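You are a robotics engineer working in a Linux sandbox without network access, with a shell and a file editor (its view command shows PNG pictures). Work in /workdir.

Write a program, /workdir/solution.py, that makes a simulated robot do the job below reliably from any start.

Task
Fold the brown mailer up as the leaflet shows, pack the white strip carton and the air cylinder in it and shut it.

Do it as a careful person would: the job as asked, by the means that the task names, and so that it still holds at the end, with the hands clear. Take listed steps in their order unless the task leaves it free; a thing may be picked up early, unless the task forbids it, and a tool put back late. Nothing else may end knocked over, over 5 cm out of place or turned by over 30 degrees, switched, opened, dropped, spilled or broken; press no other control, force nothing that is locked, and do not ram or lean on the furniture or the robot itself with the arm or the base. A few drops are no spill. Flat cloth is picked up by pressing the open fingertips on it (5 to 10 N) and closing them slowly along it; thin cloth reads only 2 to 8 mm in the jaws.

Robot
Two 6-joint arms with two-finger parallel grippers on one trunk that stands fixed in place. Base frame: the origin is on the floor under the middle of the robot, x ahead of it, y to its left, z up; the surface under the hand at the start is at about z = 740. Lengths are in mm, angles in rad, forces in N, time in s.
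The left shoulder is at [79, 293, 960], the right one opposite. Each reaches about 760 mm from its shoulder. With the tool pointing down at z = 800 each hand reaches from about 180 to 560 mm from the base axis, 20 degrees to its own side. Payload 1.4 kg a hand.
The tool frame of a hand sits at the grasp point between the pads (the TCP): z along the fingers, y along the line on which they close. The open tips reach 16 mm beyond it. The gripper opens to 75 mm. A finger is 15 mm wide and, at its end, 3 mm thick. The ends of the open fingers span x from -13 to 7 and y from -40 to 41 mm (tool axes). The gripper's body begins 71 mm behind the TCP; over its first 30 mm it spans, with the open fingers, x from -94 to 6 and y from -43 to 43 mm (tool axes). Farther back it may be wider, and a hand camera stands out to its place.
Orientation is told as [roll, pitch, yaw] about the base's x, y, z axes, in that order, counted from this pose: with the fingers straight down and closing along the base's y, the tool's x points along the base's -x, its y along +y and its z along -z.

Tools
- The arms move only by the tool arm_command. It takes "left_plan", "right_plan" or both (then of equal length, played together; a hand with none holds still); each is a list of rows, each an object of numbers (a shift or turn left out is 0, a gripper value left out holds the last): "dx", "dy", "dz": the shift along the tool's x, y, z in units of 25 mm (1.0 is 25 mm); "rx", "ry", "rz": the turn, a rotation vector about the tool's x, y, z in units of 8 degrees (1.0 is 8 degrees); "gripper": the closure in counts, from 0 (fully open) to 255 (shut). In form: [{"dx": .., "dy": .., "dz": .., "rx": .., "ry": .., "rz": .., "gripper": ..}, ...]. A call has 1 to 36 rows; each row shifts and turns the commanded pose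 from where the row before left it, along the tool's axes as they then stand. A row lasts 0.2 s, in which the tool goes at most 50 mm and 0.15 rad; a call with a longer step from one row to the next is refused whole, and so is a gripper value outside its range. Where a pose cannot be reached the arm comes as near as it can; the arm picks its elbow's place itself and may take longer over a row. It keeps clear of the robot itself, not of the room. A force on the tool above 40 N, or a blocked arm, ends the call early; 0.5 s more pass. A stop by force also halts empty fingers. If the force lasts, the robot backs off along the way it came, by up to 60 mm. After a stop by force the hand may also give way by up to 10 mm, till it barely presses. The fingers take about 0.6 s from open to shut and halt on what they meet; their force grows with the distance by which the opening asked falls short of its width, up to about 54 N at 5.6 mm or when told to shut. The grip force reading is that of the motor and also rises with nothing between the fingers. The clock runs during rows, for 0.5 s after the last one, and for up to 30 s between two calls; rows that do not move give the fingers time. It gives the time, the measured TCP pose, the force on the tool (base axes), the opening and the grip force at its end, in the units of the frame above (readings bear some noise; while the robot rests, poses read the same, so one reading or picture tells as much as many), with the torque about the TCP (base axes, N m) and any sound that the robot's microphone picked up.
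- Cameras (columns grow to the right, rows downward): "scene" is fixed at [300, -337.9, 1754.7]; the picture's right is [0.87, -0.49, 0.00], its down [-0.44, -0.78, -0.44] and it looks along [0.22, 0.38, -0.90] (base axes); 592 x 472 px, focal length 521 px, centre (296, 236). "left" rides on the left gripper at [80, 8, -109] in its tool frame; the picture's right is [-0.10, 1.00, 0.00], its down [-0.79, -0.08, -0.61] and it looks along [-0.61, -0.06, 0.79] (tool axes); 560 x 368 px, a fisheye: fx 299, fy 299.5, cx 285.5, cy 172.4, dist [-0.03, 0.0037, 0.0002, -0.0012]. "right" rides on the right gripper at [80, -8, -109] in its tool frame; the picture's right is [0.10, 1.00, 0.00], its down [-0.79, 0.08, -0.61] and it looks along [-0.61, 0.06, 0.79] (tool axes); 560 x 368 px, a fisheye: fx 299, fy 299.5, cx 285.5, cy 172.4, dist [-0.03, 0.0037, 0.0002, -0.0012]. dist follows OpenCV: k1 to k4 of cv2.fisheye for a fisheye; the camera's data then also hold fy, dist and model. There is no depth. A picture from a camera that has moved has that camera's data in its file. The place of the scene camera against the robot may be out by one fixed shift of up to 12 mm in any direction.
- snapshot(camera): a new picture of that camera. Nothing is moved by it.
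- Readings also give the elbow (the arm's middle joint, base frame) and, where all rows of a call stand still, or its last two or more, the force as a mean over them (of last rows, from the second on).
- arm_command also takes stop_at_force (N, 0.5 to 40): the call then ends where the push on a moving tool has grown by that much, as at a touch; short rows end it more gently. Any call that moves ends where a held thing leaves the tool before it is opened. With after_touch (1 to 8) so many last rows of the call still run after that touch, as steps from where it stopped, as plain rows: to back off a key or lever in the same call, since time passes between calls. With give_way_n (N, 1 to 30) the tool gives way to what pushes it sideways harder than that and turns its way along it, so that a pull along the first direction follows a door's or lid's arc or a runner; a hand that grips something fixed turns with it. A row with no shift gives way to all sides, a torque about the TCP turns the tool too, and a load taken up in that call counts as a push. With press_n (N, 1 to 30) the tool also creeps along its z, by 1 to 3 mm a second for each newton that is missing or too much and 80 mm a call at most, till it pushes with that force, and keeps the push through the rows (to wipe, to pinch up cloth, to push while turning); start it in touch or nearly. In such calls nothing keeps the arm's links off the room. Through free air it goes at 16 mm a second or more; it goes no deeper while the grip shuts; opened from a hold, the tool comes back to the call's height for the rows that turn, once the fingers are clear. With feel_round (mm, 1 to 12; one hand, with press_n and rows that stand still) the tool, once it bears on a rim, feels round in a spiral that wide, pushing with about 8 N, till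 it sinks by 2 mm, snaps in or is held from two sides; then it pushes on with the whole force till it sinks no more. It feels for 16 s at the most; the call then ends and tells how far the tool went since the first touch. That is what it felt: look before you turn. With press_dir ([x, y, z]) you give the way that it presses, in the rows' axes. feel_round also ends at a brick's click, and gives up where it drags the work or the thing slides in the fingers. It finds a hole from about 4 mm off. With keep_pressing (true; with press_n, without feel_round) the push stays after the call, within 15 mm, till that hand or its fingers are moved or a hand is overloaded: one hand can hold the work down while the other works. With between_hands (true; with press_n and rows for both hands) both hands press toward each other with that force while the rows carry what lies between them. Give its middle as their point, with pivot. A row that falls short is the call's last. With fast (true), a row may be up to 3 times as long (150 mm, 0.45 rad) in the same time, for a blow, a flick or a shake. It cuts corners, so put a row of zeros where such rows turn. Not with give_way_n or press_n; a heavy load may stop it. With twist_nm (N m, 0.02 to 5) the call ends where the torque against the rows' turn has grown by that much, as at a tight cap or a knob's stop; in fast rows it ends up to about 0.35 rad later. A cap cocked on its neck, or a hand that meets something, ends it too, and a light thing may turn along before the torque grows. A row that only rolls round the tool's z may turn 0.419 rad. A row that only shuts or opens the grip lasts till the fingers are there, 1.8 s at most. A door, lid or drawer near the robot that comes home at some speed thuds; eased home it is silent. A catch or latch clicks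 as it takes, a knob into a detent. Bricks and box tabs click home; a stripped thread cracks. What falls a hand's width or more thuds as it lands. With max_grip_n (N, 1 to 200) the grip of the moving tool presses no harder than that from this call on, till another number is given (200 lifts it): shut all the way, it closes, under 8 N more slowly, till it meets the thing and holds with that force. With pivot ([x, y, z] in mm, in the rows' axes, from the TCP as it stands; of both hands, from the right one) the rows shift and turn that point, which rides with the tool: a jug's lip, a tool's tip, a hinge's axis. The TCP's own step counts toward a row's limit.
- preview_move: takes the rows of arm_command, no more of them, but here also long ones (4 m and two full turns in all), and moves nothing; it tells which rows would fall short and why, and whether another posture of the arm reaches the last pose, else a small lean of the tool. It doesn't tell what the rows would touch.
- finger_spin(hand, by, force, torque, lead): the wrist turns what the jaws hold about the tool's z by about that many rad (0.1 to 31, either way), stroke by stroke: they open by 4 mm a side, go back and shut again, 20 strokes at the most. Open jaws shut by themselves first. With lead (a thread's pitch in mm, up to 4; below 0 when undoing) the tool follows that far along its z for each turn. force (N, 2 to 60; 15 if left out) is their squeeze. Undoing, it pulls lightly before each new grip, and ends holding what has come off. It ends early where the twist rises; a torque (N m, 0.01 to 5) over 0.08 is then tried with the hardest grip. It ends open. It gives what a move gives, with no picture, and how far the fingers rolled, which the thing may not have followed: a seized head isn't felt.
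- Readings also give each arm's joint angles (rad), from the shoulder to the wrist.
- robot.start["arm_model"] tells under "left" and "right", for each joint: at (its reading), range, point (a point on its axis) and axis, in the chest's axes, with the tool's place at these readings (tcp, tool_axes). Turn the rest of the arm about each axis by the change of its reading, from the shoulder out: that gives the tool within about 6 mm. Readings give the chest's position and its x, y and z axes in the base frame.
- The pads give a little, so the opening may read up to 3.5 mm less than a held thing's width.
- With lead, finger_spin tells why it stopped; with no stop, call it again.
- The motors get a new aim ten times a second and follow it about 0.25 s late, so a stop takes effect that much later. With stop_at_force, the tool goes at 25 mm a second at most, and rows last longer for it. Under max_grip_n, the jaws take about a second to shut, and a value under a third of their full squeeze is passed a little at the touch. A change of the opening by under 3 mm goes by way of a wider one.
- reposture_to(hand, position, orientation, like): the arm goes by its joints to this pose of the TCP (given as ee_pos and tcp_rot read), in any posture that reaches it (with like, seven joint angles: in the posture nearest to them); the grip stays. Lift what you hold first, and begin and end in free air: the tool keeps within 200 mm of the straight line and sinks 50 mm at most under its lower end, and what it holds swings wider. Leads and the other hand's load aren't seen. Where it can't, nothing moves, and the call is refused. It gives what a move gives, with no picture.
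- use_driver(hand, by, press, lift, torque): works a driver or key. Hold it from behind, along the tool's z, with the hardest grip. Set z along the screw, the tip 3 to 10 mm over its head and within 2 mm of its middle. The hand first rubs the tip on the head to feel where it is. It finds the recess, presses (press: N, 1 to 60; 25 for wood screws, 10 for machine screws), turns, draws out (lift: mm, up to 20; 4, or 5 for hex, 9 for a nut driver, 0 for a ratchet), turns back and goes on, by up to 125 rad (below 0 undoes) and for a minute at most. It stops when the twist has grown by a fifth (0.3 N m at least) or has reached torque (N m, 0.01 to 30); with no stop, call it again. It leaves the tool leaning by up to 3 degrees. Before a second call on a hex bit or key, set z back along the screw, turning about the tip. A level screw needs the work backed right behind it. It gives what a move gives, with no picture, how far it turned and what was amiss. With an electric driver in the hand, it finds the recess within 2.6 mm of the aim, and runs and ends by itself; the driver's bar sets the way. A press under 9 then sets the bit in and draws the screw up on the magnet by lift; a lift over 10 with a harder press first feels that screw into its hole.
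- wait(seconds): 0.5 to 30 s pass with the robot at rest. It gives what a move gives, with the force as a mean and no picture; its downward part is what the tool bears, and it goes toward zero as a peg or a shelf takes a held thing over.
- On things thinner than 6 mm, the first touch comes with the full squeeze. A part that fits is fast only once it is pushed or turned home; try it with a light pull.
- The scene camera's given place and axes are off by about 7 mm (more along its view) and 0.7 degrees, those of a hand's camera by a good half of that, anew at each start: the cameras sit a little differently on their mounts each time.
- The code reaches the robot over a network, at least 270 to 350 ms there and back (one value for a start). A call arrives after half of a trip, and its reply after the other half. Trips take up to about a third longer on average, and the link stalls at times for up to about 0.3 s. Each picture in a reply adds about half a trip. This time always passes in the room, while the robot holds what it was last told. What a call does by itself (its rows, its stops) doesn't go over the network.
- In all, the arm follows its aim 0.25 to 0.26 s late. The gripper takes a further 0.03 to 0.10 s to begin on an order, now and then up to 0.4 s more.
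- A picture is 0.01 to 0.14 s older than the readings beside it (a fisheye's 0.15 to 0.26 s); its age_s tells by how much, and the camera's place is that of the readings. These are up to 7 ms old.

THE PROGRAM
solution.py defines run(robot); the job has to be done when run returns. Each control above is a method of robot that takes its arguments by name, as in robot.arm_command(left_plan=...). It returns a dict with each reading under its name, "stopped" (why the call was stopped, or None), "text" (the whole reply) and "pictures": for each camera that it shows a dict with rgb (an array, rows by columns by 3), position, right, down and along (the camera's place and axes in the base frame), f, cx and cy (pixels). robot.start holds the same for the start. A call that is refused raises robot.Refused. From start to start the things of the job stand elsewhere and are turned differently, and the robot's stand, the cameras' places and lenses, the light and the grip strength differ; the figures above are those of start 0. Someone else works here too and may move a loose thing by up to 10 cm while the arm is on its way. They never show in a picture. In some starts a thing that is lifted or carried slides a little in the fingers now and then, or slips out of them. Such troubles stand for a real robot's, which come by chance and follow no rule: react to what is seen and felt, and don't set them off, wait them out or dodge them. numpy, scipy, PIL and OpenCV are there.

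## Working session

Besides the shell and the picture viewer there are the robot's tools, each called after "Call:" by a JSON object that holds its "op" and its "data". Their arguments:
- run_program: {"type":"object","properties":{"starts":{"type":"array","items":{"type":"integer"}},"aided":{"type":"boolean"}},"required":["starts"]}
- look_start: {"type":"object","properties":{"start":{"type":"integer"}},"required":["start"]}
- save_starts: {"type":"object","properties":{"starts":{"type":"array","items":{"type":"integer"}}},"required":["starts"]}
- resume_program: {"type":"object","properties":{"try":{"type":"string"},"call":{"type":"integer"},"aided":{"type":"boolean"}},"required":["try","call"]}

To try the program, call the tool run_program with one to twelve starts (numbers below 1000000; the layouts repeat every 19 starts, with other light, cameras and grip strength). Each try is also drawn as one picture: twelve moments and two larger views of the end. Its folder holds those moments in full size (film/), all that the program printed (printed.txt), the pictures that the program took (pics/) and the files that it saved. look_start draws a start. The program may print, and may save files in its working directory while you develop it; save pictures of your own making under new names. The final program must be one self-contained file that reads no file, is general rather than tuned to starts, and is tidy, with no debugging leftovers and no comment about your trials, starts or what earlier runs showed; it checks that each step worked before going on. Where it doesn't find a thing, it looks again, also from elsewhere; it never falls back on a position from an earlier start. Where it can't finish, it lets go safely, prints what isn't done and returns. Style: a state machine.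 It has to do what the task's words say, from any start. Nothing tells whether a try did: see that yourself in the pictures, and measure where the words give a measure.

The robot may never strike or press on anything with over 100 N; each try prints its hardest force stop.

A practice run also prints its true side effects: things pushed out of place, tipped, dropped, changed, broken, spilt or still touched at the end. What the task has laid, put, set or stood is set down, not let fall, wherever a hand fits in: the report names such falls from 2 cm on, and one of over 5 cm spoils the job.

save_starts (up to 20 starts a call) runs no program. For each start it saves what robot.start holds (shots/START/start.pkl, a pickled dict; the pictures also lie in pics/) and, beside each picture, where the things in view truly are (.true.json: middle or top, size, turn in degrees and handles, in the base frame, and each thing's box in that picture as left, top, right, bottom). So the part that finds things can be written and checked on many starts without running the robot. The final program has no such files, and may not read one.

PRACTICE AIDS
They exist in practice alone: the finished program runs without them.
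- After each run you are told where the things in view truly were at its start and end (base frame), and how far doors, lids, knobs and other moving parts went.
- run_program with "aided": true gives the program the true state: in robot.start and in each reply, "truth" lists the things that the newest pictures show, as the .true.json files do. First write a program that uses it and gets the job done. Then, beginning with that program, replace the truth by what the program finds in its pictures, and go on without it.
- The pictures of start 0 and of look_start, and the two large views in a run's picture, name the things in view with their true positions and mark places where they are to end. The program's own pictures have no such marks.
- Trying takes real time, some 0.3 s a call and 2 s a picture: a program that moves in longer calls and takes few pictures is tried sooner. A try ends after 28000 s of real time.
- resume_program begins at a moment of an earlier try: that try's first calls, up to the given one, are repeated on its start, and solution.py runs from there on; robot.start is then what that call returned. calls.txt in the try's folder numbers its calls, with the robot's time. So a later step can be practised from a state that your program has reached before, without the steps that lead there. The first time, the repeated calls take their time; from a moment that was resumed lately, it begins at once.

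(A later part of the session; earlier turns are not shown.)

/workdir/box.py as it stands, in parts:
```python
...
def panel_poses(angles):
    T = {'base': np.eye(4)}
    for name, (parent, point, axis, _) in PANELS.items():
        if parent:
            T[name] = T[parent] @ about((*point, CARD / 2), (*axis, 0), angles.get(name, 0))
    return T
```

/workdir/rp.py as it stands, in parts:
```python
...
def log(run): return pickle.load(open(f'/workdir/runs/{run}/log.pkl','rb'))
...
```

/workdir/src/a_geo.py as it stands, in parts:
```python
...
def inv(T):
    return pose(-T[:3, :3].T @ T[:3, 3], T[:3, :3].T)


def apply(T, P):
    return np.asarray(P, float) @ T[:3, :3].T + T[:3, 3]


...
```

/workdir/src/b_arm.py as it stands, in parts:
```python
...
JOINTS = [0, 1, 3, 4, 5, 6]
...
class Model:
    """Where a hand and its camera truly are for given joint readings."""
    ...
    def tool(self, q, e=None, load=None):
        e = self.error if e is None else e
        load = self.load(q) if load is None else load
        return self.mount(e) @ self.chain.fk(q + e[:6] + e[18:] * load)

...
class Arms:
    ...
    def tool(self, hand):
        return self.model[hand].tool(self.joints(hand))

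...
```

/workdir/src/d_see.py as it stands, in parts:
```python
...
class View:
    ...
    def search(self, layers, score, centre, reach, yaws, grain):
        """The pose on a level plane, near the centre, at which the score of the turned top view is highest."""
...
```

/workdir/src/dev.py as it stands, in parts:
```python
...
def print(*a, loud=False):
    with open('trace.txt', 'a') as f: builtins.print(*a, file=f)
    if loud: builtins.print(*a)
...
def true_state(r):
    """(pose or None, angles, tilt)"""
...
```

```bash
cd /workdir && cat src/b_arm.py
```

```text
# ---------------------------------------------------------------- the arms

JOINTS = [0, 1, 3, 4, 5, 6]
TIP = np.array([0, 0, 16.0])
OPEN = 75.0
EASY_JOINTS = np.array([0, .5, 1.5, 1.1, 1.57, 0])
HAND_CORNERS = [(x, y, z) for x, ys, z in ((96, 18, -117), (-94, 44, -56), (6, 44, -82), (-45, 30, -190)) for y in (ys, -ys)]
HAND_EDGES = np.vstack([np.linspace(a, b, 12) for a, b in (((-8, 0, 16), (-94, 0, -56)), ((6, 0, 16), (6, 0, -82)))])
SHOULDERS = 172                # how far forward the robot's shoulder beam comes, with a margin
GIVE = 1 / np.array([80, 80, 80, 10, 10, 10.0]) + [.001, .001, .001, .009, .009, .009]    # rad per N m
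LINK_WEIGHTS = np.array([1.47, .98, .47, .4, .7])[:, None] * [0, 0, -9.81e-3]
# An arm's errors: joint offsets, the camera's mount, the arm's mount and the sag of each joint.
ERROR_MEAN = np.r_[np.zeros(18), np.radians([0, .07, .05, .4, 0, 0])]
ERROR_SIGMA = np.r_[.02, .02, .02, .08, .04, .08, 3, 3, 7, .006, .006, .006, 20, 20, 10, .012, .012, .003,
                    np.radians([.01, .04, .06, .15, .15, .1])]


class Chain:
    """Kinematics of one arm, in the base frame."""

    def __init__(self, model, chest):
        self.q0 = np.array(model['at'])[JOINTS]
        self.lo, self.hi = np.array(model['range'])[JOINTS].T
        self.points = np.array(model['point'])[JOINTS] + chest
        self.axes = np.array([unit(model['axis'][j]) for j in JOINTS])
        u, _, vt = np.linalg.svd(np.array(model['tool_axes']).T)
        self.tool = pose(np.array(model['tcp']) + chest, u @ vt)

    def frames(self, q):
        R, t = np.eye(3), np.zeros(3)
        points, axes = [], []
        for p, a, d in zip(self.points, self.axes, q - self.q0):
            points.append(R @ p + t)
            axes.append(R @ a)
            S = rot(a * d)
            t = t + R @ (p - S @ p)
            R = R @ S
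        return pose(t, R) @ self.tool, np.array(points), np.array(axes)

    def fk(self, q):
        return self.frames(q)[0]

    def ik(self, T, at, q, lo, hi):
        """Joint angles for a pose, and what is left over (mm, rad). At a joint's end the point `at` counts most."""
        q, goal = np.clip(q, lo, hi), apply(T, at)
        for _ in range(40):
            F, points, axes = self.frames(q)
            P = apply(F, at)
            e = np.r_[goal - P, 40 * rotvec(T[:3, :3] @ F[:3, :3].T)]
            J = np.vstack([np.cross(axes, P - points).T, 40 * axes.T])
            for _ in range(3):
                d = np.linalg.solve(J.T @ J + 10 * np.eye(6), J.T @ e)
                stuck = (q <= lo) & (d < 0) | (q >= hi) & (d > 0)
                if not stuck.any():
                    break
                J[:, stuck] = 0
            if np.abs(d).max() < 5e-5:
                break
            q = np.clip(q + d * min(1.0, 0.3 / np.abs(d).max()), lo, hi)
        return q, (np.linalg.norm(e[:3]), np.linalg.norm(e[3:]) / 40)


class Model:
    """Where a hand and its camera truly are for given joint readings."""

    def __init__(self, start, hand):
        self.chain = Chain(start['arm_model'][hand], np.array(start['chest position']))
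        self.lens = inv(read_pose(start, hand)) @ cam_pose(start['pictures'][hand])
        self.root = pose(self.chain.points[0])
        self.error = ERROR_MEAN.copy()

    def load(self, q):
        F, points, axes = self.chain.frames(q)
        centres = np.vstack([(points[1:5] + points[2:6]) / 2, apply(F, [-35, 0, -85])])
        return np.array([np.cross(centres[max(j - 1, 0):] - points[j], LINK_WEIGHTS[max(j - 1, 0):]).sum(0) @ axes[j]
                         for j in range(6)])

    def mount(self, e):
        return self.root @ twist(e[12:18]) @ inv(self.root)

    def tool(self, q, e=None, load=None):
        e = self.error if e is None else e
        load = self.load(q) if load is None else load
        return self.mount(e) @ self.chain.fk(q + e[:6] + e[18:] * load)

    def camera(self, e=None):
        return self.lens @ twist((self.error if e is None else e)[6:12])

    def solve(self, way, q):
        """Joint readings that truly bring the hand to the way, and by how much they miss it (mm, rad)."""
        c, e = self.chain, self.error
        shift = e[:6] + e[18:] * self.load(q)
        q, miss = c.ik(inv(self.mount(e)) @ way.T, way.at, q + shift, c.lo + shift + .03, c.hi + shift - .03)
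        return q - e[:6] - e[18:] * self.load(q - shift), miss

    def command(self, way, q):
        """The pose to ask for so that the soft arm comes to the way and pushes there as it says."""
        q, miss = self.solve(way, q)
        F, points, axes = self.chain.frames(q)
        torque = np.cross(axes, apply(F, way.at) - points) @ way.push / 1000
        return q, self.chain.fk(q + torque * GIVE), miss


class Way:
    """A hand's pose, told by the place P of its point `at`, with the push of that point and the jaws' width."""

    def __init__(self, P, R, at=TIP, push=(0, 0, 0), width=None):
        self.P, self.at, self.push = (np.array(v, float) for v in (P, at, push))
        self.R, self.width = R, width

    @property
    def T(self):
        return pose(self.P - self.R @ self.at, self.R)

    def but(self, **changes):
        return Way(**{**self.__dict__, **changes})

    def shifted(self, x=0, y=0, z=0):
        return self.but(P=self.P + (x, y, z))

    def by_tip(self):
        """The same pose, told by the fingertips and without its push."""
        return Way(apply(self.T, TIP), self.R, width=self.width)

    def moved(self, X):
        return Way(apply(X, self.P), X[:3, :3] @ self.R, self.at, X[:3, :3] @ self.push, self.width)

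    def sided(self, hand):
        """The way itself for the left hand, its mirror image for the right."""
        S = np.diag([1.0, SIGN[hand], 1])
        return Way(S @ self.P, S @ self.R @ S, S @ self.at, S @ self.push, self.width)

    def toward(self, other, s):
        at = self.at + s * (other.at - self.at)
        a, b = apply(self.T, at), apply(other.T, at)
        return Way(a + s * (b - a), self.R @ rot(s * rotvec(self.R.T @ other.R)), at,
                   self.push + s * (other.push - self.push), other.width)


class Arms:
    """Moves the hands through ways given in the base frame."""

    def __init__(self, robot):
        self.robot, self.reading, self.clicks = robot, robot.start, 0
        self.model = {h: Model(robot.start, h) for h in HANDS}
        self.way, self.q, self.asked = {}, {}, {}
        for h in HANDS:
            self.sync(h)

    def joints(self, hand):
        return np.array(self.reading[hand + '_joint angles'])[JOINTS]

    def tool(self, hand):
        return self.model[hand].tool(self.joints(hand))

    def width(self, hand):
        return self.reading[hand + '_width']

    def lag(self, hand):
        """How far the hand's point is from where it was sent."""
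        way = self.way[hand]
        return way.P - apply(self.tool(hand), way.at)

    def sync(self, hand):
        T = self.tool(hand)
        self.way[hand], self.q[hand] = Way(apply(T, TIP), T[:3, :3]), self.joints(hand)
        self.asked[hand] = read_pose(self.reading, hand)

    def span(self, hand, P):
        """The distance of points from the arm's upright first axis."""
        return np.linalg.norm((P - self.model[hand].root[:3, 3])[..., :2], axis=-1)

    def stance(self, hand, P, heading=None):
        """A hand's easy orientation at P: upright when near, leaning toward its shoulder when far."""
        out = P - self.model[hand].root[:3, 3]
        bearing = math.degrees(math.atan2(out[1], out[0]))
        tilt = np.clip((self.span(hand, P) - 410) / 4, 0, 50)
        return rz(bearing) @ ry(-tilt) @ aim(-bearing / 2 if heading is None else heading - bearing)

    def reaches(self, hand, way, margin=0, elbow=.55):
        """Whether the hand gets there with some travel left in each joint, a bent elbow, and clear of the robot's shoulders."""
        model = self.model[hand]
        q, miss = model.solve(way, EASY_JOINTS)
        spare = np.minimum(q - model.chain.lo, model.chain.hi - q).min()
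        return miss[0] < 1 and miss[1] < .01 and spare > .12 and q[2] > elbow and apply(way.T, HAND_CORNERS)[:, 0].min() > SHOULDERS + margin

    def rows(self, paths, step, turn):
        """For each hand the (way, joints, pose to ask for) of every row; the hands take each leg together."""
        rows = {h: [(self.way[h], self.q[h], self.asked[h])] for h in paths}
        for k in range(max(map(len, paths.values()))):
            legs = {h: (rows[h][-1][0], path[min(k, len(path) - 1)]) for h, path in paths.items()}
            count = 1
            for h, (a, b) in legs.items():
                far, angle = gap(rows[h][-1][2], self.model[h].command(b, rows[h][-1][1])[1])
                count = max(count, np.linalg.norm(apply(a.T, b.at) - b.P) / step, gap(a.T, b.T)[1] / turn,
                            far / 42, angle / .13, np.linalg.norm(a.push - b.push) / 4)
            count = math.ceil(count - 1e-6)
            for i in range(count):
                ends, parts = {}, 1
                for h, (a, b) in legs.items():
                    way = a.toward(b, (i + 1) / count)
                    q, asked, miss = self.model[h].command(way, rows[h][-1][1])
                    self.missed(h, miss)
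                    far, angle = gap(rows[h][-1][2], asked)
                    ends[h], parts = (way, q, rows[h][-1][2], asked), max(parts, int(max(far / 49, angle / .148)) + 1)
                for h, (way, q, before, asked) in ends.items():
                    rows[h] += [(way, q, blend(before, asked, (j + 1) / parts)) for j in range(parts)]
        return {h: r[1:] for h, r in rows.items()}

    def missed(self, hand, miss):
        if miss[0] > 15 or miss[1] > .5:
            raise Trouble(f'a pose is out of the {hand} arm\'s reach')

    def go(self, paths, step=35, turn=0.12, rest=0, retries=3, keep=False, **options):
        """Takes hands through their ways. With keep, a held thing that leaves the jaws ends the move."""
        rows = {h: r + r[-1:] * rest for h, r in self.rows(paths, step, turn).items()}
        while all(rows.values()):
            before = {h: [self.asked[h]] + [row[2] for row in r] for h, r in rows.items()}
            self.reading = self.robot.arm_command(**{h + '_plan': [self.row(h, *row) for row in r[:36]] for h, r in rows.items()}, **options)
            self.clicks += 'click' in self.reading['text']
            if self.reading['stopped']:
                rest_of = self.recover(rows, retries, keep)
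                return self.go(rest_of, step, turn, rest, retries - 1, keep, **options)
            done = 36
            for key, text in self.reading.items():
                if 'out of reach' in key:
                    done = self.fell_short(key.split()[0], text, before)
            rows = {h: r[done:] for h, r in rows.items()}

    def fell_short(self, hand, text, asked):
        """A row that fell short ends its call. A little is let pass; gives the number of rows that ran."""
        done = int(re.search(r'row (\d+)', text)[1])
        short = [float(v) for v in re.search(r'short by ([\d.]+) mm and ([\d.]+)', text).groups()]
        self.asked.update({h: poses[done] for h, poses in asked.items()})
        row = gap(asked[hand][done - 1], asked[hand][done])
        self.asked[hand] = blend(asked[hand][done], asked[hand][done - 1], min(1, max(short[0] / (row[0] + 1), short[1] / (row[1] + .02))))
        if short[0] > 25 or short[1] > .2:
            for h in asked:
                self.sync(h)
            raise Trouble(f'a pose is out of the {hand} arm\'s reach ({text})')
        return done

    def recover(self, rows, retries, keep):
        """After a stop both hands have let up. One that pinned the work presses again. Gives the ways that are left."""
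        why = self.reading['stopped']
        number, let_go = re.search(r'row (\d+)', why), 'left the tool' in why
        pressing = {h: self.way[h] for h in HANDS if h not in rows and self.presses(h)}
        for h in HANDS:
            self.sync(h)
        if let_go and keep:
            raise Slip('a thing slipped out of the jaws')
        if not (retries and (let_go or any(f'({h} hand)' in why for h in pressing))):
            raise (Blocked if 'blocked' in why else Trouble)(f'a move was cut short ({why})')
        for h, way in pressing.items():
            self.press(h, way)
        done = int(number[1]) if number else 36
        return {h: [row[0] for row in r[min(max(done - 2, 0), len(r) - 1):]] for h, r in rows.items()}

    def presses(self, hand):
        return bool(self.way[hand].push[2] < -10)

    def press(self, hand, way):
        """Sets a hand down on the work and builds up its push, less of it if the robot takes the arm for blocked."""
        for share in (1, .85, .7):
            with contextlib.suppress(Blocked):
                return self.go({hand: [way.but(push=(0, 0, 0)), way.but(push=share * way.push)]}, step=5, retries=1)
        raise Trouble(f'the {hand} hand could not pin the mailer')

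    def travel(self, hand, way, **how):
        """Goes straight to a way, turning the hand the way round that its wrist allows."""
        model, here = self.model[hand], self.way[hand].but(push=(0, 0, 0))
        q = (model.solve(way, EASY_JOINTS)[0] + self.q[hand]) / 2
        half = here.toward(way, .5)
        half = min([half, half.but(R=half.R @ rz(180))], key=lambda w: gap(w.T, model.chain.fk(q))[1])
        self.go({hand: [half, way]}, **how)

    def row(self, hand, way, q, asked):
        D = inv(self.asked[hand]) @ asked
        v = np.r_[D[:3, 3] / 25, rotvec(D[:3, :3]) / math.radians(8)]
        row = dict(zip(('dx', 'dy', 'dz', 'rx', 'ry', 'rz'), v.round(5).tolist()))
        if way.width is not None:
            row['gripper'] = round(255 * (1 - way.width / OPEN))
        self.way[hand], self.q[hand], self.asked[hand] = way, q, asked
        return row

    def anchor(self):
        """Sets the commanded poses anew, as they creep over many relative steps. The hands must be in free air."""
        for h in HANDS:
            R = self.asked[h][:3, :3] @ DOWN
            angles = [math.atan2(R[2, 1], R[2, 2]), -math.asin(R[2, 0]), math.atan2(R[1, 0], R[0, 0])]
            try:
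                self.reading = self.robot.reposture_to(hand=h, position=self.asked[h][:3, 3].tolist(), orientation=angles,
                                                       like=self.reading[h + '_joint angles'])
            except self.robot.Refused:
                pass

    def wait(self, seconds):
        self.reading = self.robot.wait(seconds=seconds)
```

```bash
cd /workdir && cat tk.py tk2.py rp.py && python3 tk.py 059 && cat src/dev.py | head -100
```

```text
"""compact tuck table"""
from rp import *
import glob
for d in sorted(glob.glob(f'runs/{sys.argv[1]}_start*')):
    L=log(d[5:]); A={}; o=[]; M=None
    for tag,r,info in L:
        m,a,t=SOL.true_state(r); A.update(a); M=m if m is not None else M
        if tag.startswith('go') and re.search('bend_flap:1|take_wedg:[579]|tuck:',tag) and not r.get('stopped'):
            o.append('%s:%.0f/%.0f'%(tag.split(':')[1],A.get('back',0)+A.get('lid',0),A.get('flap',0)))
    print(d[-2:],*o,'| end B%.0f lid%.0f flap%.0f'%(A['back'],A['lid'],A['flap']), 'w%.0f %.0f'%(A['left wing'],A['right wing']))
"""far jaw in the true lid's frame"""
from rp import *
import glob
for d in sorted(glob.glob(f'runs/{sys.argv[1]}_start*')):
    L=log(d[5:]); A={}; o=[]; M=None
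    for tag,r,info in L:
        m,a,t=SOL.true_state(r); A.update(a); M=m if m is not None else M
        if tag.startswith('go') and re.search(sys.argv[2],tag) and not r.get('stopped'):
            mod=Model(L[0][1],'right'); mod.error=info['err']['right']; T=mod.tool(np.array(r['right_joint angles'])[JOINTS]); w=r['right_width']
            P=apply(inv(info['G']@M@panel_poses(A)['lid'])@T,[(6,w/2,16),(6,-w/2,16)]); B=apply(inv(info['box'])@T,(6,w/2,16))
            o.append('[%.0f/%.0f s%.0f n%.0f z%.0f w%.0f]'%(A['back']+A['lid'],A['flap'],237-P[0,0],P[0,2],B[2],w))
    if o: print(d[-2:],*o)
"""replay helpers: a Job as it stood at a logged call"""
from plan import *
import solution as SOL, functools
@functools.lru_cache(3)
def log(run): return pickle.load(open(f'/workdir/runs/{run}/log.pkl','rb'))
def at(run, n, check=False):
    L=log(run); tag,r,info=L[n]
    class R(Fake):
        def __init__(s): s.start=L[0][1]; s.r=dict(r); s.r['stopped']=None; s.r['text']=''
        def snapshot(s,camera): return s.r
    job=Job(R()); a=job.arms; a.reading=job.arms.robot.r
    for h in HANDS: a.model[h].error=info['err'][h].copy(); a.sync(h)
    job.eyes.scene=info['scene']; job.box=info['box'].copy(); job.angles=dict(info['angles'])
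    if check:
        a.__class__=Check; err={h:a.model[h].error for h in HANDS}; a.setup(job); a.ang=dict(job.angles)
        for h in HANDS: a.model[h].error=err[h]; a.w[h]=r[h+'_width']
    return job
def clutter(run):
    L=log(run); k=next(k for k,l in enumerate(L) if l[0].startswith('snap') and 'scene' in l[1]['pictures']); c=next(l[2] for l in L[1:] if l[2]['G'] is not None)
    j=at(run,k); j.eyes.scene=c['scene']; v=j.eyes.look('scene')
    return cv2.dilate(((v.card > 0) > cv2.dilate(v.cover(c['box'], {}), np.ones((9, 9)))).astype(np.uint8), np.ones((5, 5))) > 0
60 10:111/97 5:111/98 7:112/95 9:114/99 9:114/106 9:111/108 16:153/105 19:158/97 19:162/94 19:163/94 26:164/93 29:182/84 30:182/84 31:182/84 32:182/84 | end B87 lid95 flap84 w89 89
62 10:111/97 5:111/98 7:111/96 9:113/103 9:113/112 9:112/124 16:148/120 19:154/118 19:159/117 19:161/117 26:168/94 29:182/86 30:182/86 31:182/86 32:182/86 | end B89 lid94 flap86 w89 89
65 10:109/98 5:109/99 7:111/96 9:115/99 9:115/105 9:115/115 16:154/110 19:159/105 19:162/104 19:164/100 26:165/95 29:182/85 30:182/85 31:182/85 32:182/85 | end B89 lid94 flap85 w89 89
66 10:106/103 5:106/104 7:108/100 9:109/112 9:106/125 9:102/136 16:140/138 19:147/138 19:154/137 19:160/136 26:170/91 29:182/85 30:182/85 31:170/92 32:170/92 | end B88 lid83 flap92 w89 89
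67 10:110/99 5:110/100 7:110/99 9:113/110 9:110/122 9:109/131 16:147/129 19:152/127 19:157/126 19:160/125 26:168/94 29:182/86 30:182/86 31:182/86 32:182/86 | end B89 lid93 flap86 w89 89
68 | end B84 lid5 flap-1 w1 -1
70 10:107/101 5:107/102 7:106/101 9:108/109 9:105/117 9:104/132 16:138/135 19:145/135 19:156/132 19:159/131 26:168/95 29:182/87 30:182/87 31:182/87 32:182/87 | end B90 lid92 flap87 w89 89
71 10:111/97 5:111/98 7:111/93 9:112/95 9:114/104 9:112/110 16:154/108 19:159/103 19:162/98 19:162/94 26:165/94 29:182/85 30:182/85 31:182/85 32:182/85 | end B88 lid94 flap85 w89 89
72 10:106/102 5:106/103 7:108/101 9:107/109 9:104/126 9:102/137 16:137/140 19:144/140 19:154/138 19:159/138 26:170/93 29:182/85 30:182/85 31:171/93 32:171/93 | end B88 lid83 flap93 w89 89
73 10:107/101 5:108/101 7:110/98 9:111/103 9:111/110 9:105/132 16:136/144 19:143/144 19:152/144 19:159/143 26:172/95 29:182/88 30:182/88 31:166/97 32:166/97 | end B91 lid75 flap97 w89 89
74 10:110/99 5:110/100 7:110/98 9:112/106 9:108/115 9:103/138 16:134/145 19:141/142 19:151/148 19:156/149 26:168/100 29:182/90 30:182/90 31:169/97 32:169/97 | end B91 lid78 flap97 w89 89
75 10:109/99 5:109/100 7:110/94 9:112/101 9:115/109 9:114/117 16:153/115 19:157/110 19:161/108 19:163/107 26:167/92 29:182/83 30:182/83 31:182/83 32:182/83 | end B86 lid96 flap83 w90 89

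# ---- development harness
import pickle, glob, sys, traceback, builtins, time
def print(*a, loud=False):
    with open('trace.txt', 'a') as f: builtins.print(*a, file=f)
    if loud: builtins.print(*a)
SHORT = {'front wall':'front','back wall':'back','left outer wall':'left outer','left wall top':'left top','left inner wall':'left inner','right outer wall':'right outer','right wall top':'right top','right inner wall':'right inner','left lid wing':'left wing','right lid wing':'right wing','tuck flap':'flap','lid flap':'flap'}
ABBR = {'front':'F','back':'B','left front ear':'LFe','right front ear':'RFe','left back ear':'LBe','right back ear':'RBe','left outer':'Lo','left top':'Lt','left inner':'Li','right outer':'Ro','right top':'Rt','right inner':'Ri','left wing':'Lw','right wing':'Rw'}
def true_state(r):
    """(pose or None, angles, tilt)"""
    A = {}; M = None; tilt = None; src = []; dst = []
    for t in r.get('truth', []):
        n = t['name'][13:]; n = SHORT.get(n, n)
        if 'now' in t and t['name'].startswith('brown'):
            A[n] = t['now']
            p = {'front': (-59, 0), 'back': (59, 0), 'left outer': (0, 103.4), 'right outer': (0, -103.4)}.get(n)
            if p: src.append(p); dst.append(t['pivot'][:2])
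        if t['name'] == 'brown mailer':
            M = pose((t['centre'][0], t['centre'][1], 740), rz(t['yaw'] + 90)); tilt = (t['tilt'], t['centre'][2] - 741); src.append((0, 0)); dst.append(t['centre'][:2])
    if M is not None and len(src) >= 4:
        s, d = np.array(src, float) @ [1, 1j], np.array(dst, float) @ [1, 1j]
        w = ((d - d.mean()) * np.conj(s - s.mean())).sum(); w /= abs(w); c = d.mean() - w * s.mean()
        M = on_table(c.real, c.imag, np.degrees(np.angle(w)))
    return M, A, tilt
def state_text(M, A, tilt=None):
    o = [] if M is None else ['M(%.0f,%.0f,%.1f%s)' % (M[0, 3], M[1, 3], yaw_of(M), ' t%g z%g' % tilt if tilt and any(tilt) else '')]
    return ' '.join(o + ['%s=%.0f' % (ABBR.get(n, n), a) for n, a in sorted(A.items()) if abs(a) >= .5])
class Spy:
    def __init__(s, robot, n=0):
        s.robot, s.start, s.n, s.log, s.job, s.last = robot, robot.start, n, [('start', robot.start, None)], None, ''
        s.Refused = robot.Refused
    G = None
    def truth(s): return s.log[-1][1]
    def gauge(s, job):
        M = true_state(s.start)[0]
        for l in s.log:
            if l[0].startswith('snap') and 'scene' in l[1]['pictures']: M = true_state(l[1])[0]; break
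        if M is None: return
        s.G = job.box @ inv(M); print('gauge', (job.box - M)[:2, 3].round(1), 'yaw %.1f' % yaw_of(s.G))
        for h in HANDS: print(h, ((job.arms.model[h].error - ERROR_MEAN) / ERROR_SIGMA).round(1).tolist())
    def compare(s, box, angles, share, overlap):
        M, A, _ = true_state(s.truth()); o = ['   see %.2f %d' % (share, overlap), state_text(box, {})]
        if M is not None and s.G is not None:
            D = inv(s.G @ M) @ box; o.append('err(%.1f,%.1f,%.1f)' % (*D[:2, 3], yaw_of(D)))
        print(*o, *['%s=%.0f/%s' % (ABBR.get(n, n), a, '%.0f' % A[n] if n in A else '?') for n, a in angles.items()])
    def compare_item(s, name, value, place):
        o = ['   item', name, '%.2f' % value, '(%.0f,%.0f,%.0f)' % (*place[:2, 3], yaw_of(place))]
        for t in s.truth().get('truth', []):
            if t['name'] == {'carton': 'white strip carton', 'cylinder': 'air cylinder'}[name] and s.G is not None:
                D = inv(s.G @ on_table(*t['centre'][:2], t['yaw'])) @ place; o.append('err(%.1f,%.1f,%.1f)' % (*D[:2, 3], wrap(yaw_of(D), 180)))
        print(*o)
    def __getattr__(s, name):
        def call(**k):
            s.n += 1
            r = getattr(s.robot, name)(**k); j = s.job
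            f = sys._getframe(1)
            while f.f_back and f.f_code.co_name in ('go', 'move', 'travel', 'look', 'wait', 'firmly', 'recover', 'press', 'fit', '<dictcomp>', '<listcomp>', '<lambda>'): f = f.f_back
            tag = '%s:%d' % (f.f_code.co_name[:9], f.f_lineno - f.f_code.co_firstlineno)
            s.log.append((('snap ' if name == 'snapshot' else 'go ') + '%d %s' % (s.n, tag), {**j.arms.reading, **{a: v for a, v in r.items() if a != 'text'}}, dict(G=s.G, scene=j.eyes.scene, box=j.box.copy(), angles=dict(j.angles), asked=dict(j.arms.asked), err={h: j.arms.model[h].error.copy() for h in HANDS})))
            v = lambda x, d=0: '(' + ','.join('%.*f' % (d, a) for a in x) + ')'
            o = []
            for h in HANDS:
                if h + '_plan' in k:
                    w = j.arms.way[h]; T = j.arms.model[h].tool(np.array(r[h + '_joint angles'])[JOINTS]); B = inv(j.box)
                    o.append(h[0] + v(apply(B, w.P)) + 'd' + v(apply(B @ T, w.at) - apply(B, w.P)) + 'F' + v(B[:3, :3] @ r[h + '_force']) + 'w%.0f' % r[h + '_width'] + ('g%.0f' % r[h + '_grasp_force'] if w.width and r[h + '_grasp_force'] > 4 else ''))
            if name == 'reposture_to': o.append(k['hand'] + v(np.array(r[k['hand'] + '_ee_pos']) - k['position'], 1) + ' t=%.1f' % r['time_s'])
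            if name == 'snapshot': o.append('#%d %s' % (sum(l[0].startswith('snap') for l in s.log) - 1, k['camera']))
            st = true_state(r); st = (state_text(st[0], {}, st[2]), state_text(None, st[1])); parts = [st[0]] * bool(st[0]) + st[1].split()
            new = [p for p in parts if p not in s.last]; s.last = parts if parts else s.last
            extra = ['%s: %s' % (a, str(b)[:110]) for a, b in r.items() if ('out of reach' in a or 'sound' in a or 'hear' in a or a != 'text' and isinstance(b, str) and 'click' in b or a == 'stopped') and b]
            extra += [l[:120] for l in r.get('text', '').split('\n') if re.search('click|sound|heard|thud', l)]
            print(s.n, tag, *o, *new, *extra)
            return r
        return call
class Stop(Exception): pass
def run(robot):
    global print
    spy = Spy(robot); job = Job(spy); spy.job = job; step = job.step; quiet = print
    def marked(state):
        a = job.arms
        print('==', spy.n, state, 't=%.0f' % a.reading['time_s'], time.strftime('%H:%M:%S')); spy.state = state
        if state == LAST or a.reading['time_s'] > TMAX: raise Stop
        try: return step(state)
        except (Trouble, robot.Refused):
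            e = sys.exc_info(); print('TROUBLE', spy.n, state, str(e[1])[:100], [(f.name, f.lineno) for f in traceback.extract_tb(e[2])][2:5], loud=True)
            raise
    job.step = marked
    try:
        try: job.work()
        except Stop: pass
        print('END', spy.state, 't=%.0f' % job.arms.reading['time_s'], spy.last, loud=True)
    except Exception:
        e = sys.exc_info(); print('ERROR', repr(e[1]), [(f.name, f.lineno) for f in traceback.extract_tb(e[2])], loud=True)
    finally:
        pickle.dump(spy.log, open('log.pkl', 'wb'))
TMAX = 1600
```

```bash
cd /workdir && sed -i "s/o.append('\[%.0f\/%.0f s%.0f n%.0f z%.0f w%.0f\]'%(A\['back'\]+A\['lid'\],A\['flap'\],237-P\[0,0\],P\[0,2\],B\[2\],w))/o.append('[%.0f\/%.0f far s%.0f n%.0f near s%.0f n%.0f w%.0f]'%(A['back']+A['lid'],A['flap'],237-P[1,0],P[1,2],237-P[0,0],P[0,2],w))/" tk2.py && python3 tk2.py 059 'take_wedg:[459]' && python3 tk.py 058 && cat src/a_geo.py | sed -n 60,147p && cat src/c_box.py
```

```text
60 [111/97 far s29 n-15 near s-6 n45 w70] [111/98 far s27 n-0 near s6 n36 w42] [114/99 far s27 n-1 near s7 n29 w36] [114/106 far s26 n-1 near s8 n24 w31] [111/108 far s21 n-1 near s8 n19 w24]
62 [111/97 far s31 n-17 near s-5 n43 w70] [111/98 far s26 n-1 near s4 n35 w42] [113/103 far s27 n-2 near s7 n28 w36] [113/112 far s27 n-2 near s10 n23 w30] [112/124 far s26 n-1 near s13 n19 w24]
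65 [109/98 far s28 n-15 near s-5 n46 w70] [109/99 far s27 n-3 near s7 n34 w42] [115/99 far s27 n-3 near s6 n26 w36] [115/105 far s26 n-2 near s9 n21 w29] [115/115 far s25 n-3 near s11 n16 w24]
66 [106/103 far s29 n-14 near s-1 n50 w70] [106/104 far s28 n-1 near s10 n37 w42] [109/112 far s29 n-0 near s13 n29 w34] [106/125 far s33 n-2 near s19 n25 w30] [102/136 far s32 n-2 near s23 n21 w24]
67 [110/99 far s29 n-13 near s-5 n47 w70] [110/100 far s26 n-1 near s5 n35 w42] [113/110 far s29 n-4 near s9 n26 w36] [110/122 far s29 n-1 near s15 n24 w29] [109/131 far s29 n-2 near s17 n19 w25]
70 [107/101 far s31 n-16 near s-0 n46 w70] [107/102 far s27 n-2 near s8 n36 w42] [108/109 far s28 n-2 near s12 n30 w36] [105/117 far s29 n-1 near s15 n29 w33] [104/132 far s30 n-2 near s20 n21 w24]
71 [111/97 far s30 n-16 near s-6 n43 w70] [111/98 far s27 n-1 near s5 n35 w42] [112/95 far s24 n-1 near s4 n29 w36] [114/104 far s26 n-2 near s8 n23 w30] [112/110 far s23 n-1 near s10 n19 w25]
72 [106/102 far s31 n-13 near s-1 n50 w70] [106/103 far s28 n-1 near s9 n37 w43] [107/109 far s30 n-2 near s12 n33 w39] [104/126 far s32 n-2 near s19 n26 w30] [102/137 far s32 n-2 near s23 n21 w24]
73 [107/101 far s29 n-11 near s-3 n51 w70] [108/101 far s27 n-1 near s8 n36 w42] [111/103 far s26 n-2 near s8 n29 w36] [111/110 far s26 n-2 near s10 n24 w31] [105/132 far s32 n-3 near s21 n21 w26]
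74 [110/99 far s31 n-14 near s-3 n46 w70] [110/100 far s28 n-1 near s7 n35 w42] [112/106 far s29 n-1 near s10 n30 w36] [108/115 far s29 n-1 near s14 n27 w33] [103/138 far s32 n-1 near s24 n21 w23]
75 [109/99 far s31 n-14 near s-3 n47 w70] [109/100 far s28 n-1 near s7 n36 w42] [112/101 far s26 n-2 near s6 n28 w36] [115/109 far s27 n-2 near s9 n22 w30] [114/117 far s26 n-1 near s12 n19 w25]
38 5:111/99 5:107/108 12:114/137 15:115/145 17:161/131 20:175/89 23:182/84 25:182/84 26:181/85 27:181/85 | end B87 lid94 flap85 w89 89
39 5:107/104 | end B86 lid9 flap60 w77 81
40 5:107/102 5:113/99 5:113/102 5:110/105 5:113/101 5:110/105 5:110/105 12:132/121 15:150/111 17:167/96 20:177/91 23:182/87 25:182/87 26:182/87 27:182/87 | end B90 lid92 flap87 w89 89
42 5:112/96 | end B87 lid11 flap57 w83 79
43 5:106/104 12:113/142 15:139/134 17:160/127 20:176/87 23:182/83 25:182/83 26:182/83 27:182/83 | end B86 lid96 flap83 w89 89
44 5:112/97 5:112/105 5:113/104 5:113/103 5:111/106 5:111/107 5:111/106 5:114/102 12:115/133 15:152/103 17:166/93 20:175/89 23:182/84 25:182/84 26:182/84 27:182/84 | end B87 lid95 flap84 w89 89
45 5:112/96 | end B86 lid13 flap58 w74 81
46 5:103/108 12:155/80 15:161/76 17:165/72 20:170/58 23:176/11 25:177/6 26:166/24 27:165/24 5:143/72 5:142/74 5:141/74 | end B90 lid52 flap36 w88 88
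48 | end B-0 lid-0 flap-0 w0 0
50 5:112/93 | end B85 lid13 flap57 w82 80
51 | end B84 lid4 flap-0 w1 0
52 5:112/98 5:109/109 12:115/138 15:127/141 17:155/134 20:173/90 23:182/84 25:182/84 26:182/84 27:182/84 | end B87 lid95 flap84 w89 89
    if s < 1e-6:
        return w if c > 0 else cv2.Rodrigues(np.ascontiguousarray(R))[0].ravel()
    return w * math.atan2(s, c) / s


def rx(deg):
    return rot([math.radians(deg), 0, 0])


def ry(deg):
    return rot([0, math.radians(deg), 0])


def rz(deg):
    return rot([0, 0, math.radians(deg)])


def pose(p=(0, 0, 0), R=None):
    T = np.eye(4)
    T[:3, 3] = p
    if R is not None:
        T[:3, :3] = R
    return T


def on_table(x, y, yaw):
    return pose((x, y, TABLE), rz(yaw))


def yaw_of(T):
    return math.degrees(math.atan2(T[1, 0], T[0, 0]))


def inv(T):
    return pose(-T[:3, :3].T @ T[:3, 3], T[:3, :3].T)


def apply(T, P):
    return np.asarray(P, float) @ T[:3, :3].T + T[:3, 3]


def twist(v):
    return pose(v[:3], rot(v[3:6]))


def about(point, axis, deg):
    p = np.asarray(point, float)
    R = rot(math.radians(deg) * unit(axis))
    return pose(p - R @ p, R)


def blend(A, B, s):
    return pose(A[:3, 3] + s * (B[:3, 3] - A[:3, 3]), A[:3, :3] @ rot(s * rotvec(A[:3, :3].T @ B[:3, :3])))


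def gap(A, B):
    return np.linalg.norm(A[:3, 3] - B[:3, 3]), np.linalg.norm(rotvec(A[:3, :3].T @ B[:3, :3]))


def aim(heading=0, tilt=0, roll=0):
    """A hand's orientation: turned by heading, the fingers swung forward by tilt and to the left by roll."""
    return rz(heading) @ ry(-tilt) @ rx(roll) @ DOWN


def lean(deg, heading=0, tilt=0, back=0):
    """The same, with the hand then leant back toward -x and out toward +y."""
    return rx(-deg) @ ry(-back) @ aim(heading, tilt)


def lens(picture, P):
    """Pixels of points given in the camera's own axes."""
    x, y, z = P[..., 0], P[..., 1], P[..., 2]
    if picture.get('model') == 'fisheye':
        r = np.hypot(x, y)
        a, k = np.arctan2(r, z), picture['dist']
        s = a * (1 + a * a * (k[0] + a * a * (k[1] + a * a * (k[2] + a * a * k[3])))) / np.maximum(r, 1e-9)
        return np.stack([picture['cx'] + picture['f'] * x * s, picture['cy'] + picture['fy'] * y * s], -1)
    return np.stack([picture['cx'] + picture['f'] * x / z, picture['cy'] + picture['f'] * y / z], -1)


def cam_pose(picture):
    u, _, vt = np.linalg.svd(np.array([picture['right'], picture['down'], picture['along']]).T)
    return pose(picture['position'], u @ vt)


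def read_pose(reading, hand):
    a = reading[hand + '_tcp_rot']
    return pose(reading[hand + '_ee_pos'], rot([0, 0, a[2]]) @ rot([0, a[1], 0]) @ rot([a[0], 0, 0]) @ DOWN)
# ---------------------------------------------------------------- the mailer

# The mailer in its own frame: origin under the middle of the base, x toward the lid, y to the left.
CARD = 2.6
ITEMS = {'carton': (150, 45, 20), 'cylinder': (113, 32, 19)}
ITEM_HAND = {'carton': 'right', 'cylinder': 'left'}
def mirrored(points):
    return [(x, -y) for x, y in reversed(points)]
def band(x0, x1, y):
    return [(x0, -y), (x1, -y), (x1, y), (x0, y)]
def make_panels():
    """name: (parent, a point of the crease, its axis, outline), all as the blank lies flat."""
    P = {'base': (None, (0, 0), (0, 0), band(-59, 59, 103.4)),
         'front': ('base', (-59, 0), (0, 1), band(-121.5, -59, 100)),
         'back': ('base', (59, 0), (0, -1), band(59, 122, 100)),
         'lid': ('back', (122, 0), (0, -1), band(122, 237, 92)),
         'flap': ('lid', (237, 0), (0, -1), [(237, -88), (275, -88), (288, -83), (293, -70), (293, 70), (288, 83), (275, 88), (237, 88)])}
    ear = [(62, 100), (119, 100), (119, 132), (106, 155), (65, 155), (62, 152)]
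    left = {'front ear': ('front', 100, [(-x, y) for x, y in reversed(ear)]),
            'back ear': ('back', 100, ear),
            'outer': ('base', 103.4, [(-59, 103.4), (59, 103.4), (59, 166.4), (-59, 166.4)]),
            'top': ('{} outer', 166.4, [(-54, 166.4), (54, 166.4), (54, 173.2), (-54, 173.2)]),
            'inner': ('{} top', 173.2, [(-54, 173.2), (54, 173.2), (54, 234.7), (-54, 234.7)]),
            'wing': ('lid', 92, [(126, 92), (229, 92), (211, 145), (174, 145), (156, 135), (140, 122), (129, 106)])}
    for side, s in (('left', 1), ('right', -1)):
        for name, (parent, y, outline) in left.items():
            P[f'{side} {name}'] = (parent.format(side), (0, s * y), (s, 0), outline if s > 0 else mirrored(outline))
    return P
PANELS = make_panels()
def panel_poses(angles):
    T = {'base': np.eye(4)}
    for name, (parent, point, axis, _) in PANELS.items():
        if parent:
            T[name] = T[parent] @ about((*point, CARD / 2), (*axis, 0), angles.get(name, 0))
    return T
```

```bash
cd /workdir && for s in 60 66 74 62; do echo "-- $s"; grep -E "take_wedg|tuck:|bend_flap" runs/059_start$s/trace.txt | cut -c1-150 | grep -v scene | head -22; done
```

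```text
-- 60
404 bend_flap:3 l(55,73,219)d(1,1,-2)F(1,-0,-1)w50 flap=-1 lid=6
405 bend_flap:4 l(55,73,219)d(0,1,-2)F(1,1,0)w2 lid=7
406 bend_flap:10 l(7,73,156)d(-3,1,-3)F(0,0,2)w3 M(411,14,-2.0 t0 z1) flap=97 F=83 LFe=90 Lo=90 lid=24
407 take_wedg:4 r(21,0,152)d(0,0,4)F(-1,0,1)w70 M(411,14,-2.3 t0 z1) B=86
408 take_wedg:5 r(42,0,149)d(-1,-3,-2)F(-2,-1,5)w42 flap=98
409 take_wedg:6 l(6,73,158)d(-2,1,-3)F(-0,1,0)w8 M(412,13,-2.6) flap=95 lid=25
410 take_wedg:7 l(15,200,225)d(0,-0,1)F(-4,-0,-1)w50 M(412,13,-2.3) lid=26 RBe=90 Ri=100 Ro=90
411 take_wedg:9 r(42,0,149)d(-3,-4,-3)F(-2,-1,4)w36 flap=99 lid=27
412 take_wedg:9 r(42,0,151)d(-5,-3,-4)F(-2,-0,4)w31g4 B=87 flap=106
413 take_wedg:9 r(42,0,152)d(-5,-1,-0)F(-5,-3,0)w27g5 M(411,14,-2.6) flap=110 lid=24 Ri=101 stopped: stopped in row 3 (right hand): the held thing lef
414 take_wedg:9 r(42,0,152)d(-7,-0,3)F(-0,0,2)w24 M(409,16,-1.6) flap=107 stopped: stopped in row 5 (right hand): the held thing left the tool; the co
415 take_wedg:9 r(42,0,152)d(-5,-1,1)F(-2,0,7)w24 flap=108
417 tuck:16 r(-9,0,113)d(-1,1,-4)F(2,3,1)w24 M(417,15,-2.3) flap=105 LFe=90 lid=66 RFe=90
419 tuck:19 r(-14,0,103)d(-2,1,-2)F(-1,1,4)w24 flap=97 lid=71
420 tuck:19 r(-17,0,100)d(-3,0,-4)F(-1,1,2)w24 M(417,15,-1.8) flap=94 Lw=89 lid=75 Rw=89
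421 tuck:19 r(-18,0,98)d(-2,1,-3)F(-0,1,2)w24 M(417,15,-1.9) lid=76
423 tuck:26 r(-20,0,92)d(2,-2,-2)F(-1,-1,2)w43 M(418,15,-2.1) flap=93 lid=77
425 tuck:29 r(-24,0,62)d(-2,-11,-4)F(-2,-2,11)w64 M(413,13,-1.8) flap=84 lid=95 RBe=90
426 tuck:30
427 tuck:31 r(-24,-0,94)d(1,-7,-9)F(-0,-0,-2)w64 M(413,14,-1.8) Lw=89
428 tuck:32
-- 66
356 bend_flap:3 l(55,73,219)d(-1,0,-2)F(1,1,-1)w50 flap=-1 lid=6
357 bend_flap:4 l(55,73,219)d(-1,0,-2)F(1,0,1)w2 lid=8
358 bend_flap:10 l(7,73,156)d(-0,1,-1)F(-2,2,6)w3 M(406,16,-1.0 t0 z1) flap=103 LFe=90 Lo=90 lid=20
359 take_wedg:4 r(21,0,152)d(-1,-1,4)F(0,0,0)w70 M(406,16,-1.3 t0 z1) B=85 F=83
360 take_wedg:5 r(42,-0,149)d(1,-4,-0)F(-0,0,4)w42 flap=104 lid=21
361 take_wedg:6 l(6,73,158)d(-1,0,-2)F(1,-0,1)w8 M(410,17,-1.6) flap=100 lid=23
362 take_wedg:7 l(15,200,225)d(-1,-1,0)F(-2,-0,-1)w50 RBe=90 RFe=90 Ri=100 Ro=90
363 take_wedg:9 r(42,-0,149)d(-0,-4,-3)F(-0,1,5)w34 M(409,16,-2.1) B=86 flap=112 Li=101
364 take_wedg:9 r(42,-0,151)d(1,-5,-7)F(-6,-1,3)w30 M(406,16,-2.4) flap=125 lid=20
365 take_wedg:9 r(42,-0,154)d(0,-4,-7)F(-4,-0,1)w25 M(403,16,-2.3) flap=135 lid=17 stopped: stopped in row 2 (right hand): the held thing left the too
366 take_wedg:9 r(42,-0,154)d(1,-4,-8)F(-2,0,3)w24 M(401,17,-2.1) flap=136 LBe=90 lid=16
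368 tuck:16 r(-9,-0,113)d(5,-1,6)F(-2,-2,5)w24 M(402,17,-2.3) flap=138 lid=53 RFe=90 Rw=88
370 tuck:19 r(-14,0,103)d(4,0,8)F(-1,0,3)w24 Li=101 lid=60
371 tuck:19 r(-17,-0,92)d(4,2,9)F(-1,-0,4)w24 M(405,18,-2.6) flap=137 LFe=90 lid=68
372 tuck:19 r(-18,0,87)d(2,1,5)F(-2,-0,4)w24g5 M(406,19,-2.6) flap=136 lid=74 Rw=89
374 tuck:26 r(-20,-0,83)d(-1,-4,-2)F(-1,-1,2)w43 M(405,18,-2.1) B=87 flap=91 Lw=89 lid=83
376 tuck:29 r(-24,0,62)d(-3,-9,-2)F(-1,-1,13)w64 M(403,17,-1.8) B=88 flap=85 lid=95 RBe=90
377 tuck:30
378 tuck:31 r(-24,0,94)d(-1,-5,-7)F(0,0,-2)w64 M(404,18,-2.1) flap=92 Lw=89 lid=83
379 tuck:32
-- 74
354 bend_flap:3 l(55,73,219)d(-3,1,-2)F(-0,-1,-3)w50 flap=-1 lid=6
355 bend_flap:4 l(55,73,219)d(-4,1,-2)F(1,0,0)w2 M(385,22,5.0 t0 z1) lid=7
356 bend_flap:10 l(7,73,156)d(-2,2,-2)F(-2,1,5)w3 M(392,24,1.0 t0 z1) flap=99 F=83 LFe=90 Lo=90 lid=23
357 take_wedg:4 r(21,-0,152)d(1,-2,3)F(0,-0,-0)w70 M(392,23,1.3 t0 z1) B=87 Lt=78
358 take_wedg:5 r(42,-0,149)d(1,-3,-2)F(-1,-0,5)w42 flap=100
359 take_wedg:6 l(6,73,158)d(-1,0,-2)F(-0,1,-1)w8 M(394,23,1.0) flap=98
360 take_wedg:7 l(15,200,225)d(0,0,1)F(-2,1,-2)w50 M(394,23,0.7) RBe=90 RFe=90 Ri=100 Ro=90
361 take_wedg:9 r(42,-0,149)d(-1,-4,-3)F(4,2,5)w36 flap=106 Li=101 lid=24 Ri=101
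362 take_wedg:9 r(42,-0,151)d(-1,-3,-2)F(6,2,4)w33 M(392,23,1.3) B=88 flap=111 lid=20 stopped: stopped in row 3 (right hand): the held thing left the 
363 take_wedg:9 r(42,-0,151)d(1,-3,-4)F(-7,-1,4)w33 M(392,23,0.7) flap=115
364 take_wedg:9 r(42,-0,152)d(1,-3,-3)F(1,1,1)w25 M(389,23,0.5) flap=128 lid=18 stopped: stopped in row 3 (right hand): the held thing left the tool; 
365 take_wedg:9 r(42,-0,152)d(6,-4,-7)F(2,0,4)w23 M(388,23,1.0) flap=138 lid=15
367 tuck:16 r(-9,0,113)d(11,-1,9)F(3,0,4)w25 M(386,23,0.7) B=91 flap=145 lid=43 RFe=90 Rt=78
369 tuck:19 r(-14,-0,103)d(10,1,9)F(-3,-2,5)w28 M(386,23,0.8) flap=142 Li=101 lid=50
370 tuck:19 r(-17,-0,91)d(10,1,10)F(-0,-1,4)w23 M(387,24,0.5) flap=148 lid=60
371 tuck:19 r(-18,-0,86)d(8,2,10)F(1,1,2)w22g5 flap=149 LFe=90 lid=65
373 tuck:26 r(-20,-0,79)d(5,0,0)F(-0,1,4)w43 flap=100 Lw=89 lid=77 Rw=89
375 tuck:29 r(-24,-0,62)d(6,-7,-2)F(-0,-1,12)w64 M(384,21,1.0) flap=90 lid=91
376 tuck:30
377 tuck:31 r(-24,-0,94)d(2,-4,-8)F(-2,-1,-0)w65 flap=97 lid=78
378 tuck:32
-- 62
451 bend_flap:3 l(55,73,219)d(3,-1,-0)F(1,-1,0)w50 flap=-1 lid=6
452 bend_flap:4 l(55,73,219)d(1,-1,-1)F(-1,1,0)w2 M(384,24,2.0 t0 z1)
453 bend_flap:10 l(7,73,156)d(-2,2,-3)F(1,-0,0)w3 M(391,28,-2.0 t1 z2) flap=97 F=83 LFe=90 Lo=90 lid=24
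454 take_wedg:4 r(21,0,152)d(2,-0,3)F(1,0,1)w70 M(391,27,-2.3 t1 z2) B=88
455 take_wedg:5 r(42,0,149)d(-0,-2,-0)F(-1,-1,6)w42 M(391,27,-2.1 t1 z2) flap=98 lid=23
456 take_wedg:6 l(6,73,158)d(-2,1,-3)F(0,-0,-5)w8 M(391,25,-1.8) flap=96
457 take_wedg:7 l(15,200,225)d(-1,-0,1)F(-2,-0,-2)w50 M(391,26,-2.1) RBe=90 Ri=99 Ro=90
458 take_wedg:9 r(42,0,149)d(-2,-2,-2)F(-3,-1,4)w36 flap=103 lid=25
459 take_wedg:9 r(42,-0,150)d(-2,-2,-3)F(-1,0,5)w30 flap=112 lid=24 Ri=100
460 take_wedg:9 r(42,0,151)d(-2,-2,-3)F(-3,-0,4)w24g5 M(391,26,-1.9) flap=124
462 tuck:16 r(-9,0,113)d(48,2,41)F(-1,-2,2)w24 M(387,28,-1.6) flap=120 lid=19 stopped: stopped in row 3 (right hand): the held thing left the tool; th
463 tuck:16 r(-9,0,113)d(-1,3,2)F(-1,2,3)w24 LFe=90 Lw=88 lid=60 RFe=90 Rw=88
465 tuck:19 r(-14,0,103)d(-1,4,3)F(2,3,2)w24 flap=118 lid=66
466 tuck:19 r(-17,0,96)d(-2,4,2)F(1,1,2)w24g5 flap=117 lid=71
467 tuck:19 r(-18,0,93)d(-3,4,3)F(-0,2,2)w24g5 Lw=89 lid=72 Rw=89
469 tuck:26 r(-20,-0,87)d(2,-5,-4)F(-1,-1,4)w44 M(387,25,-1.0) flap=94 lid=80
471 tuck:29 r(-24,-0,62)d(-3,-11,-2)F(-2,-3,16)w64 M(383,24,-0.5) B=89 flap=86 lid=94 RBe=90
472 tuck:30 M(383,24,-0.3)
473 tuck:31 r(-24,0,94)d(-3,-7,-10)F(-0,1,-1)w64 M(383,24,-0.2) Lw=89
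474 tuck:32
```

```bash
cd /workdir && cat > tk3.py <<'E'
"""estimator of lid and flap from the right hand's pose"""
from rp import *
import glob
def est(info,r,start):
    mod=Model(start,'right'); mod.error=info['err']['right']; T=inv(info['box'])@mod.tool(np.array(r['right_joint angles'])[JOINTS]); w=r['right_width']
    far,near=apply(T,[(6,-w/2,16),(6,w/2,16)])[:,[0,2]]@[1,1j]
    H=apply(panel_poses(info['angles'])['lid'],(122,0,0))[[0,2]]@[1,1j]
    lid=np.angle(far-H)%(2*np.pi); C=H+115*np.exp(1j*lid)
    return np.degrees(lid), np.degrees(np.angle((near-C)/np.exp(1j*lid))), 115-abs(far-H)
for d in sorted(glob.glob(f'runs/{sys.argv[1]}_start*')):
    L=log(d[5:]); A={}; o=[]; M=None
    for tag,r,info in L:
        m,a,t=SOL.true_state(r); A.update(a); M=m if m is not None else M
        if tag.startswith('go') and re.search(sys.argv[2],tag) and not r.get('stopped'):
            l,f,s=est(info,r,L[0][1]); tl=A['back']+A['lid']
            o.append('%.0f%+.0f/%.0f%+.0f s%.0f|'%(tl,l-tl,A['flap'],f-A['flap'],s))
    if o: print(d[-2:],*o)
E
python3 tk3.py 059 'take_wedg:[59]|tuck:1[69]'
```

```text
60 111-5/98+9 s30| 114-6/99+13 s30| 114-6/106+10 s28| 111-4/108+10 s22| 153-4/105+24 s28| 158-3/97+28 s26| 162-3/94+31 s25| 163-3/94+31 s25|
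62 111-6/98+7 s28| 113-6/103+8 s29| 113-6/112+6 s29| 112-5/124+5 s28| 148-2/120+5 s25| 154-2/118+5 s25| 159-1/117+6 s25| 161-1/117+5 s24|
65 109-5/99+8 s28| 115-7/99+13 s30| 115-6/105+14 s29| 115-7/115+11 s27| 154-3/110+15 s26| 159-4/105+18 s25| 162-3/104+18 s25| 164-3/100+21 s23|
66 106-1/104+2 s29| 109-2/112+4 s30| 106-1/125+1 s32| 102+2/136-3 s31| 140+2/138-8 s28| 147+1/138-9 s27| 154+0/137-6 s29| 160+0/136-4 s30|
67 110-6/100+7 s28| 113-7/110+5 s31| 110-5/122+4 s31| 109-5/131-0 s30| 147-3/129+3 s29| 152-3/127+2 s28| 157-2/126+4 s28| 160-2/125+4 s29|
70 107-2/102+1 s27| 108-2/109+4 s29| 105-2/117+1 s29| 104-1/132+0 s30| 138-0/135-3 s28| 145-0/135-3 s28| 156-0/132+0 s31| 159-1/131+1 s31|
71 111-6/98+7 s29| 112-6/95+11 s26| 114-6/104+11 s28| 112-3/110+9 s24| 154-4/108+21 s30| 159-3/103+24 s28| 162-4/98+28 s28| 162-4/94+30 s25|
72 106-3/103+4 s29| 107-5/109+5 s31| 104-2/126+1 s32| 102-0/137-3 s31| 137+1/140-5 s30| 144+1/140-6 s29| 154+0/138-3 s32| 159-0/138-3 s32|
73 108-4/101+6 s28| 111-5/103+9 s28| 111-5/110+7 s28| 105-1/132-0 s31| 136+3/144-7 s31| 143+2/144-9 s30| 152+1/144-7 s32| 159+0/143-7 s33|
74 110-5/100+8 s30| 112-6/106+9 s31| 108-4/115+5 s30| 103-1/138+0 s32| 134+3/145-9 s31| 141+2/142-9 s31| 151+2/148-7 s34| 156+1/149-8 s33|
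75 109-4/100+7 s29| 112-6/101+10 s28| 115-6/109+9 s29| 114-5/117+9 s29| 153-3/115+13 s28| 157-3/110+15 s26| 161-2/108+17 s26| 163-1/107+16 s25|
```

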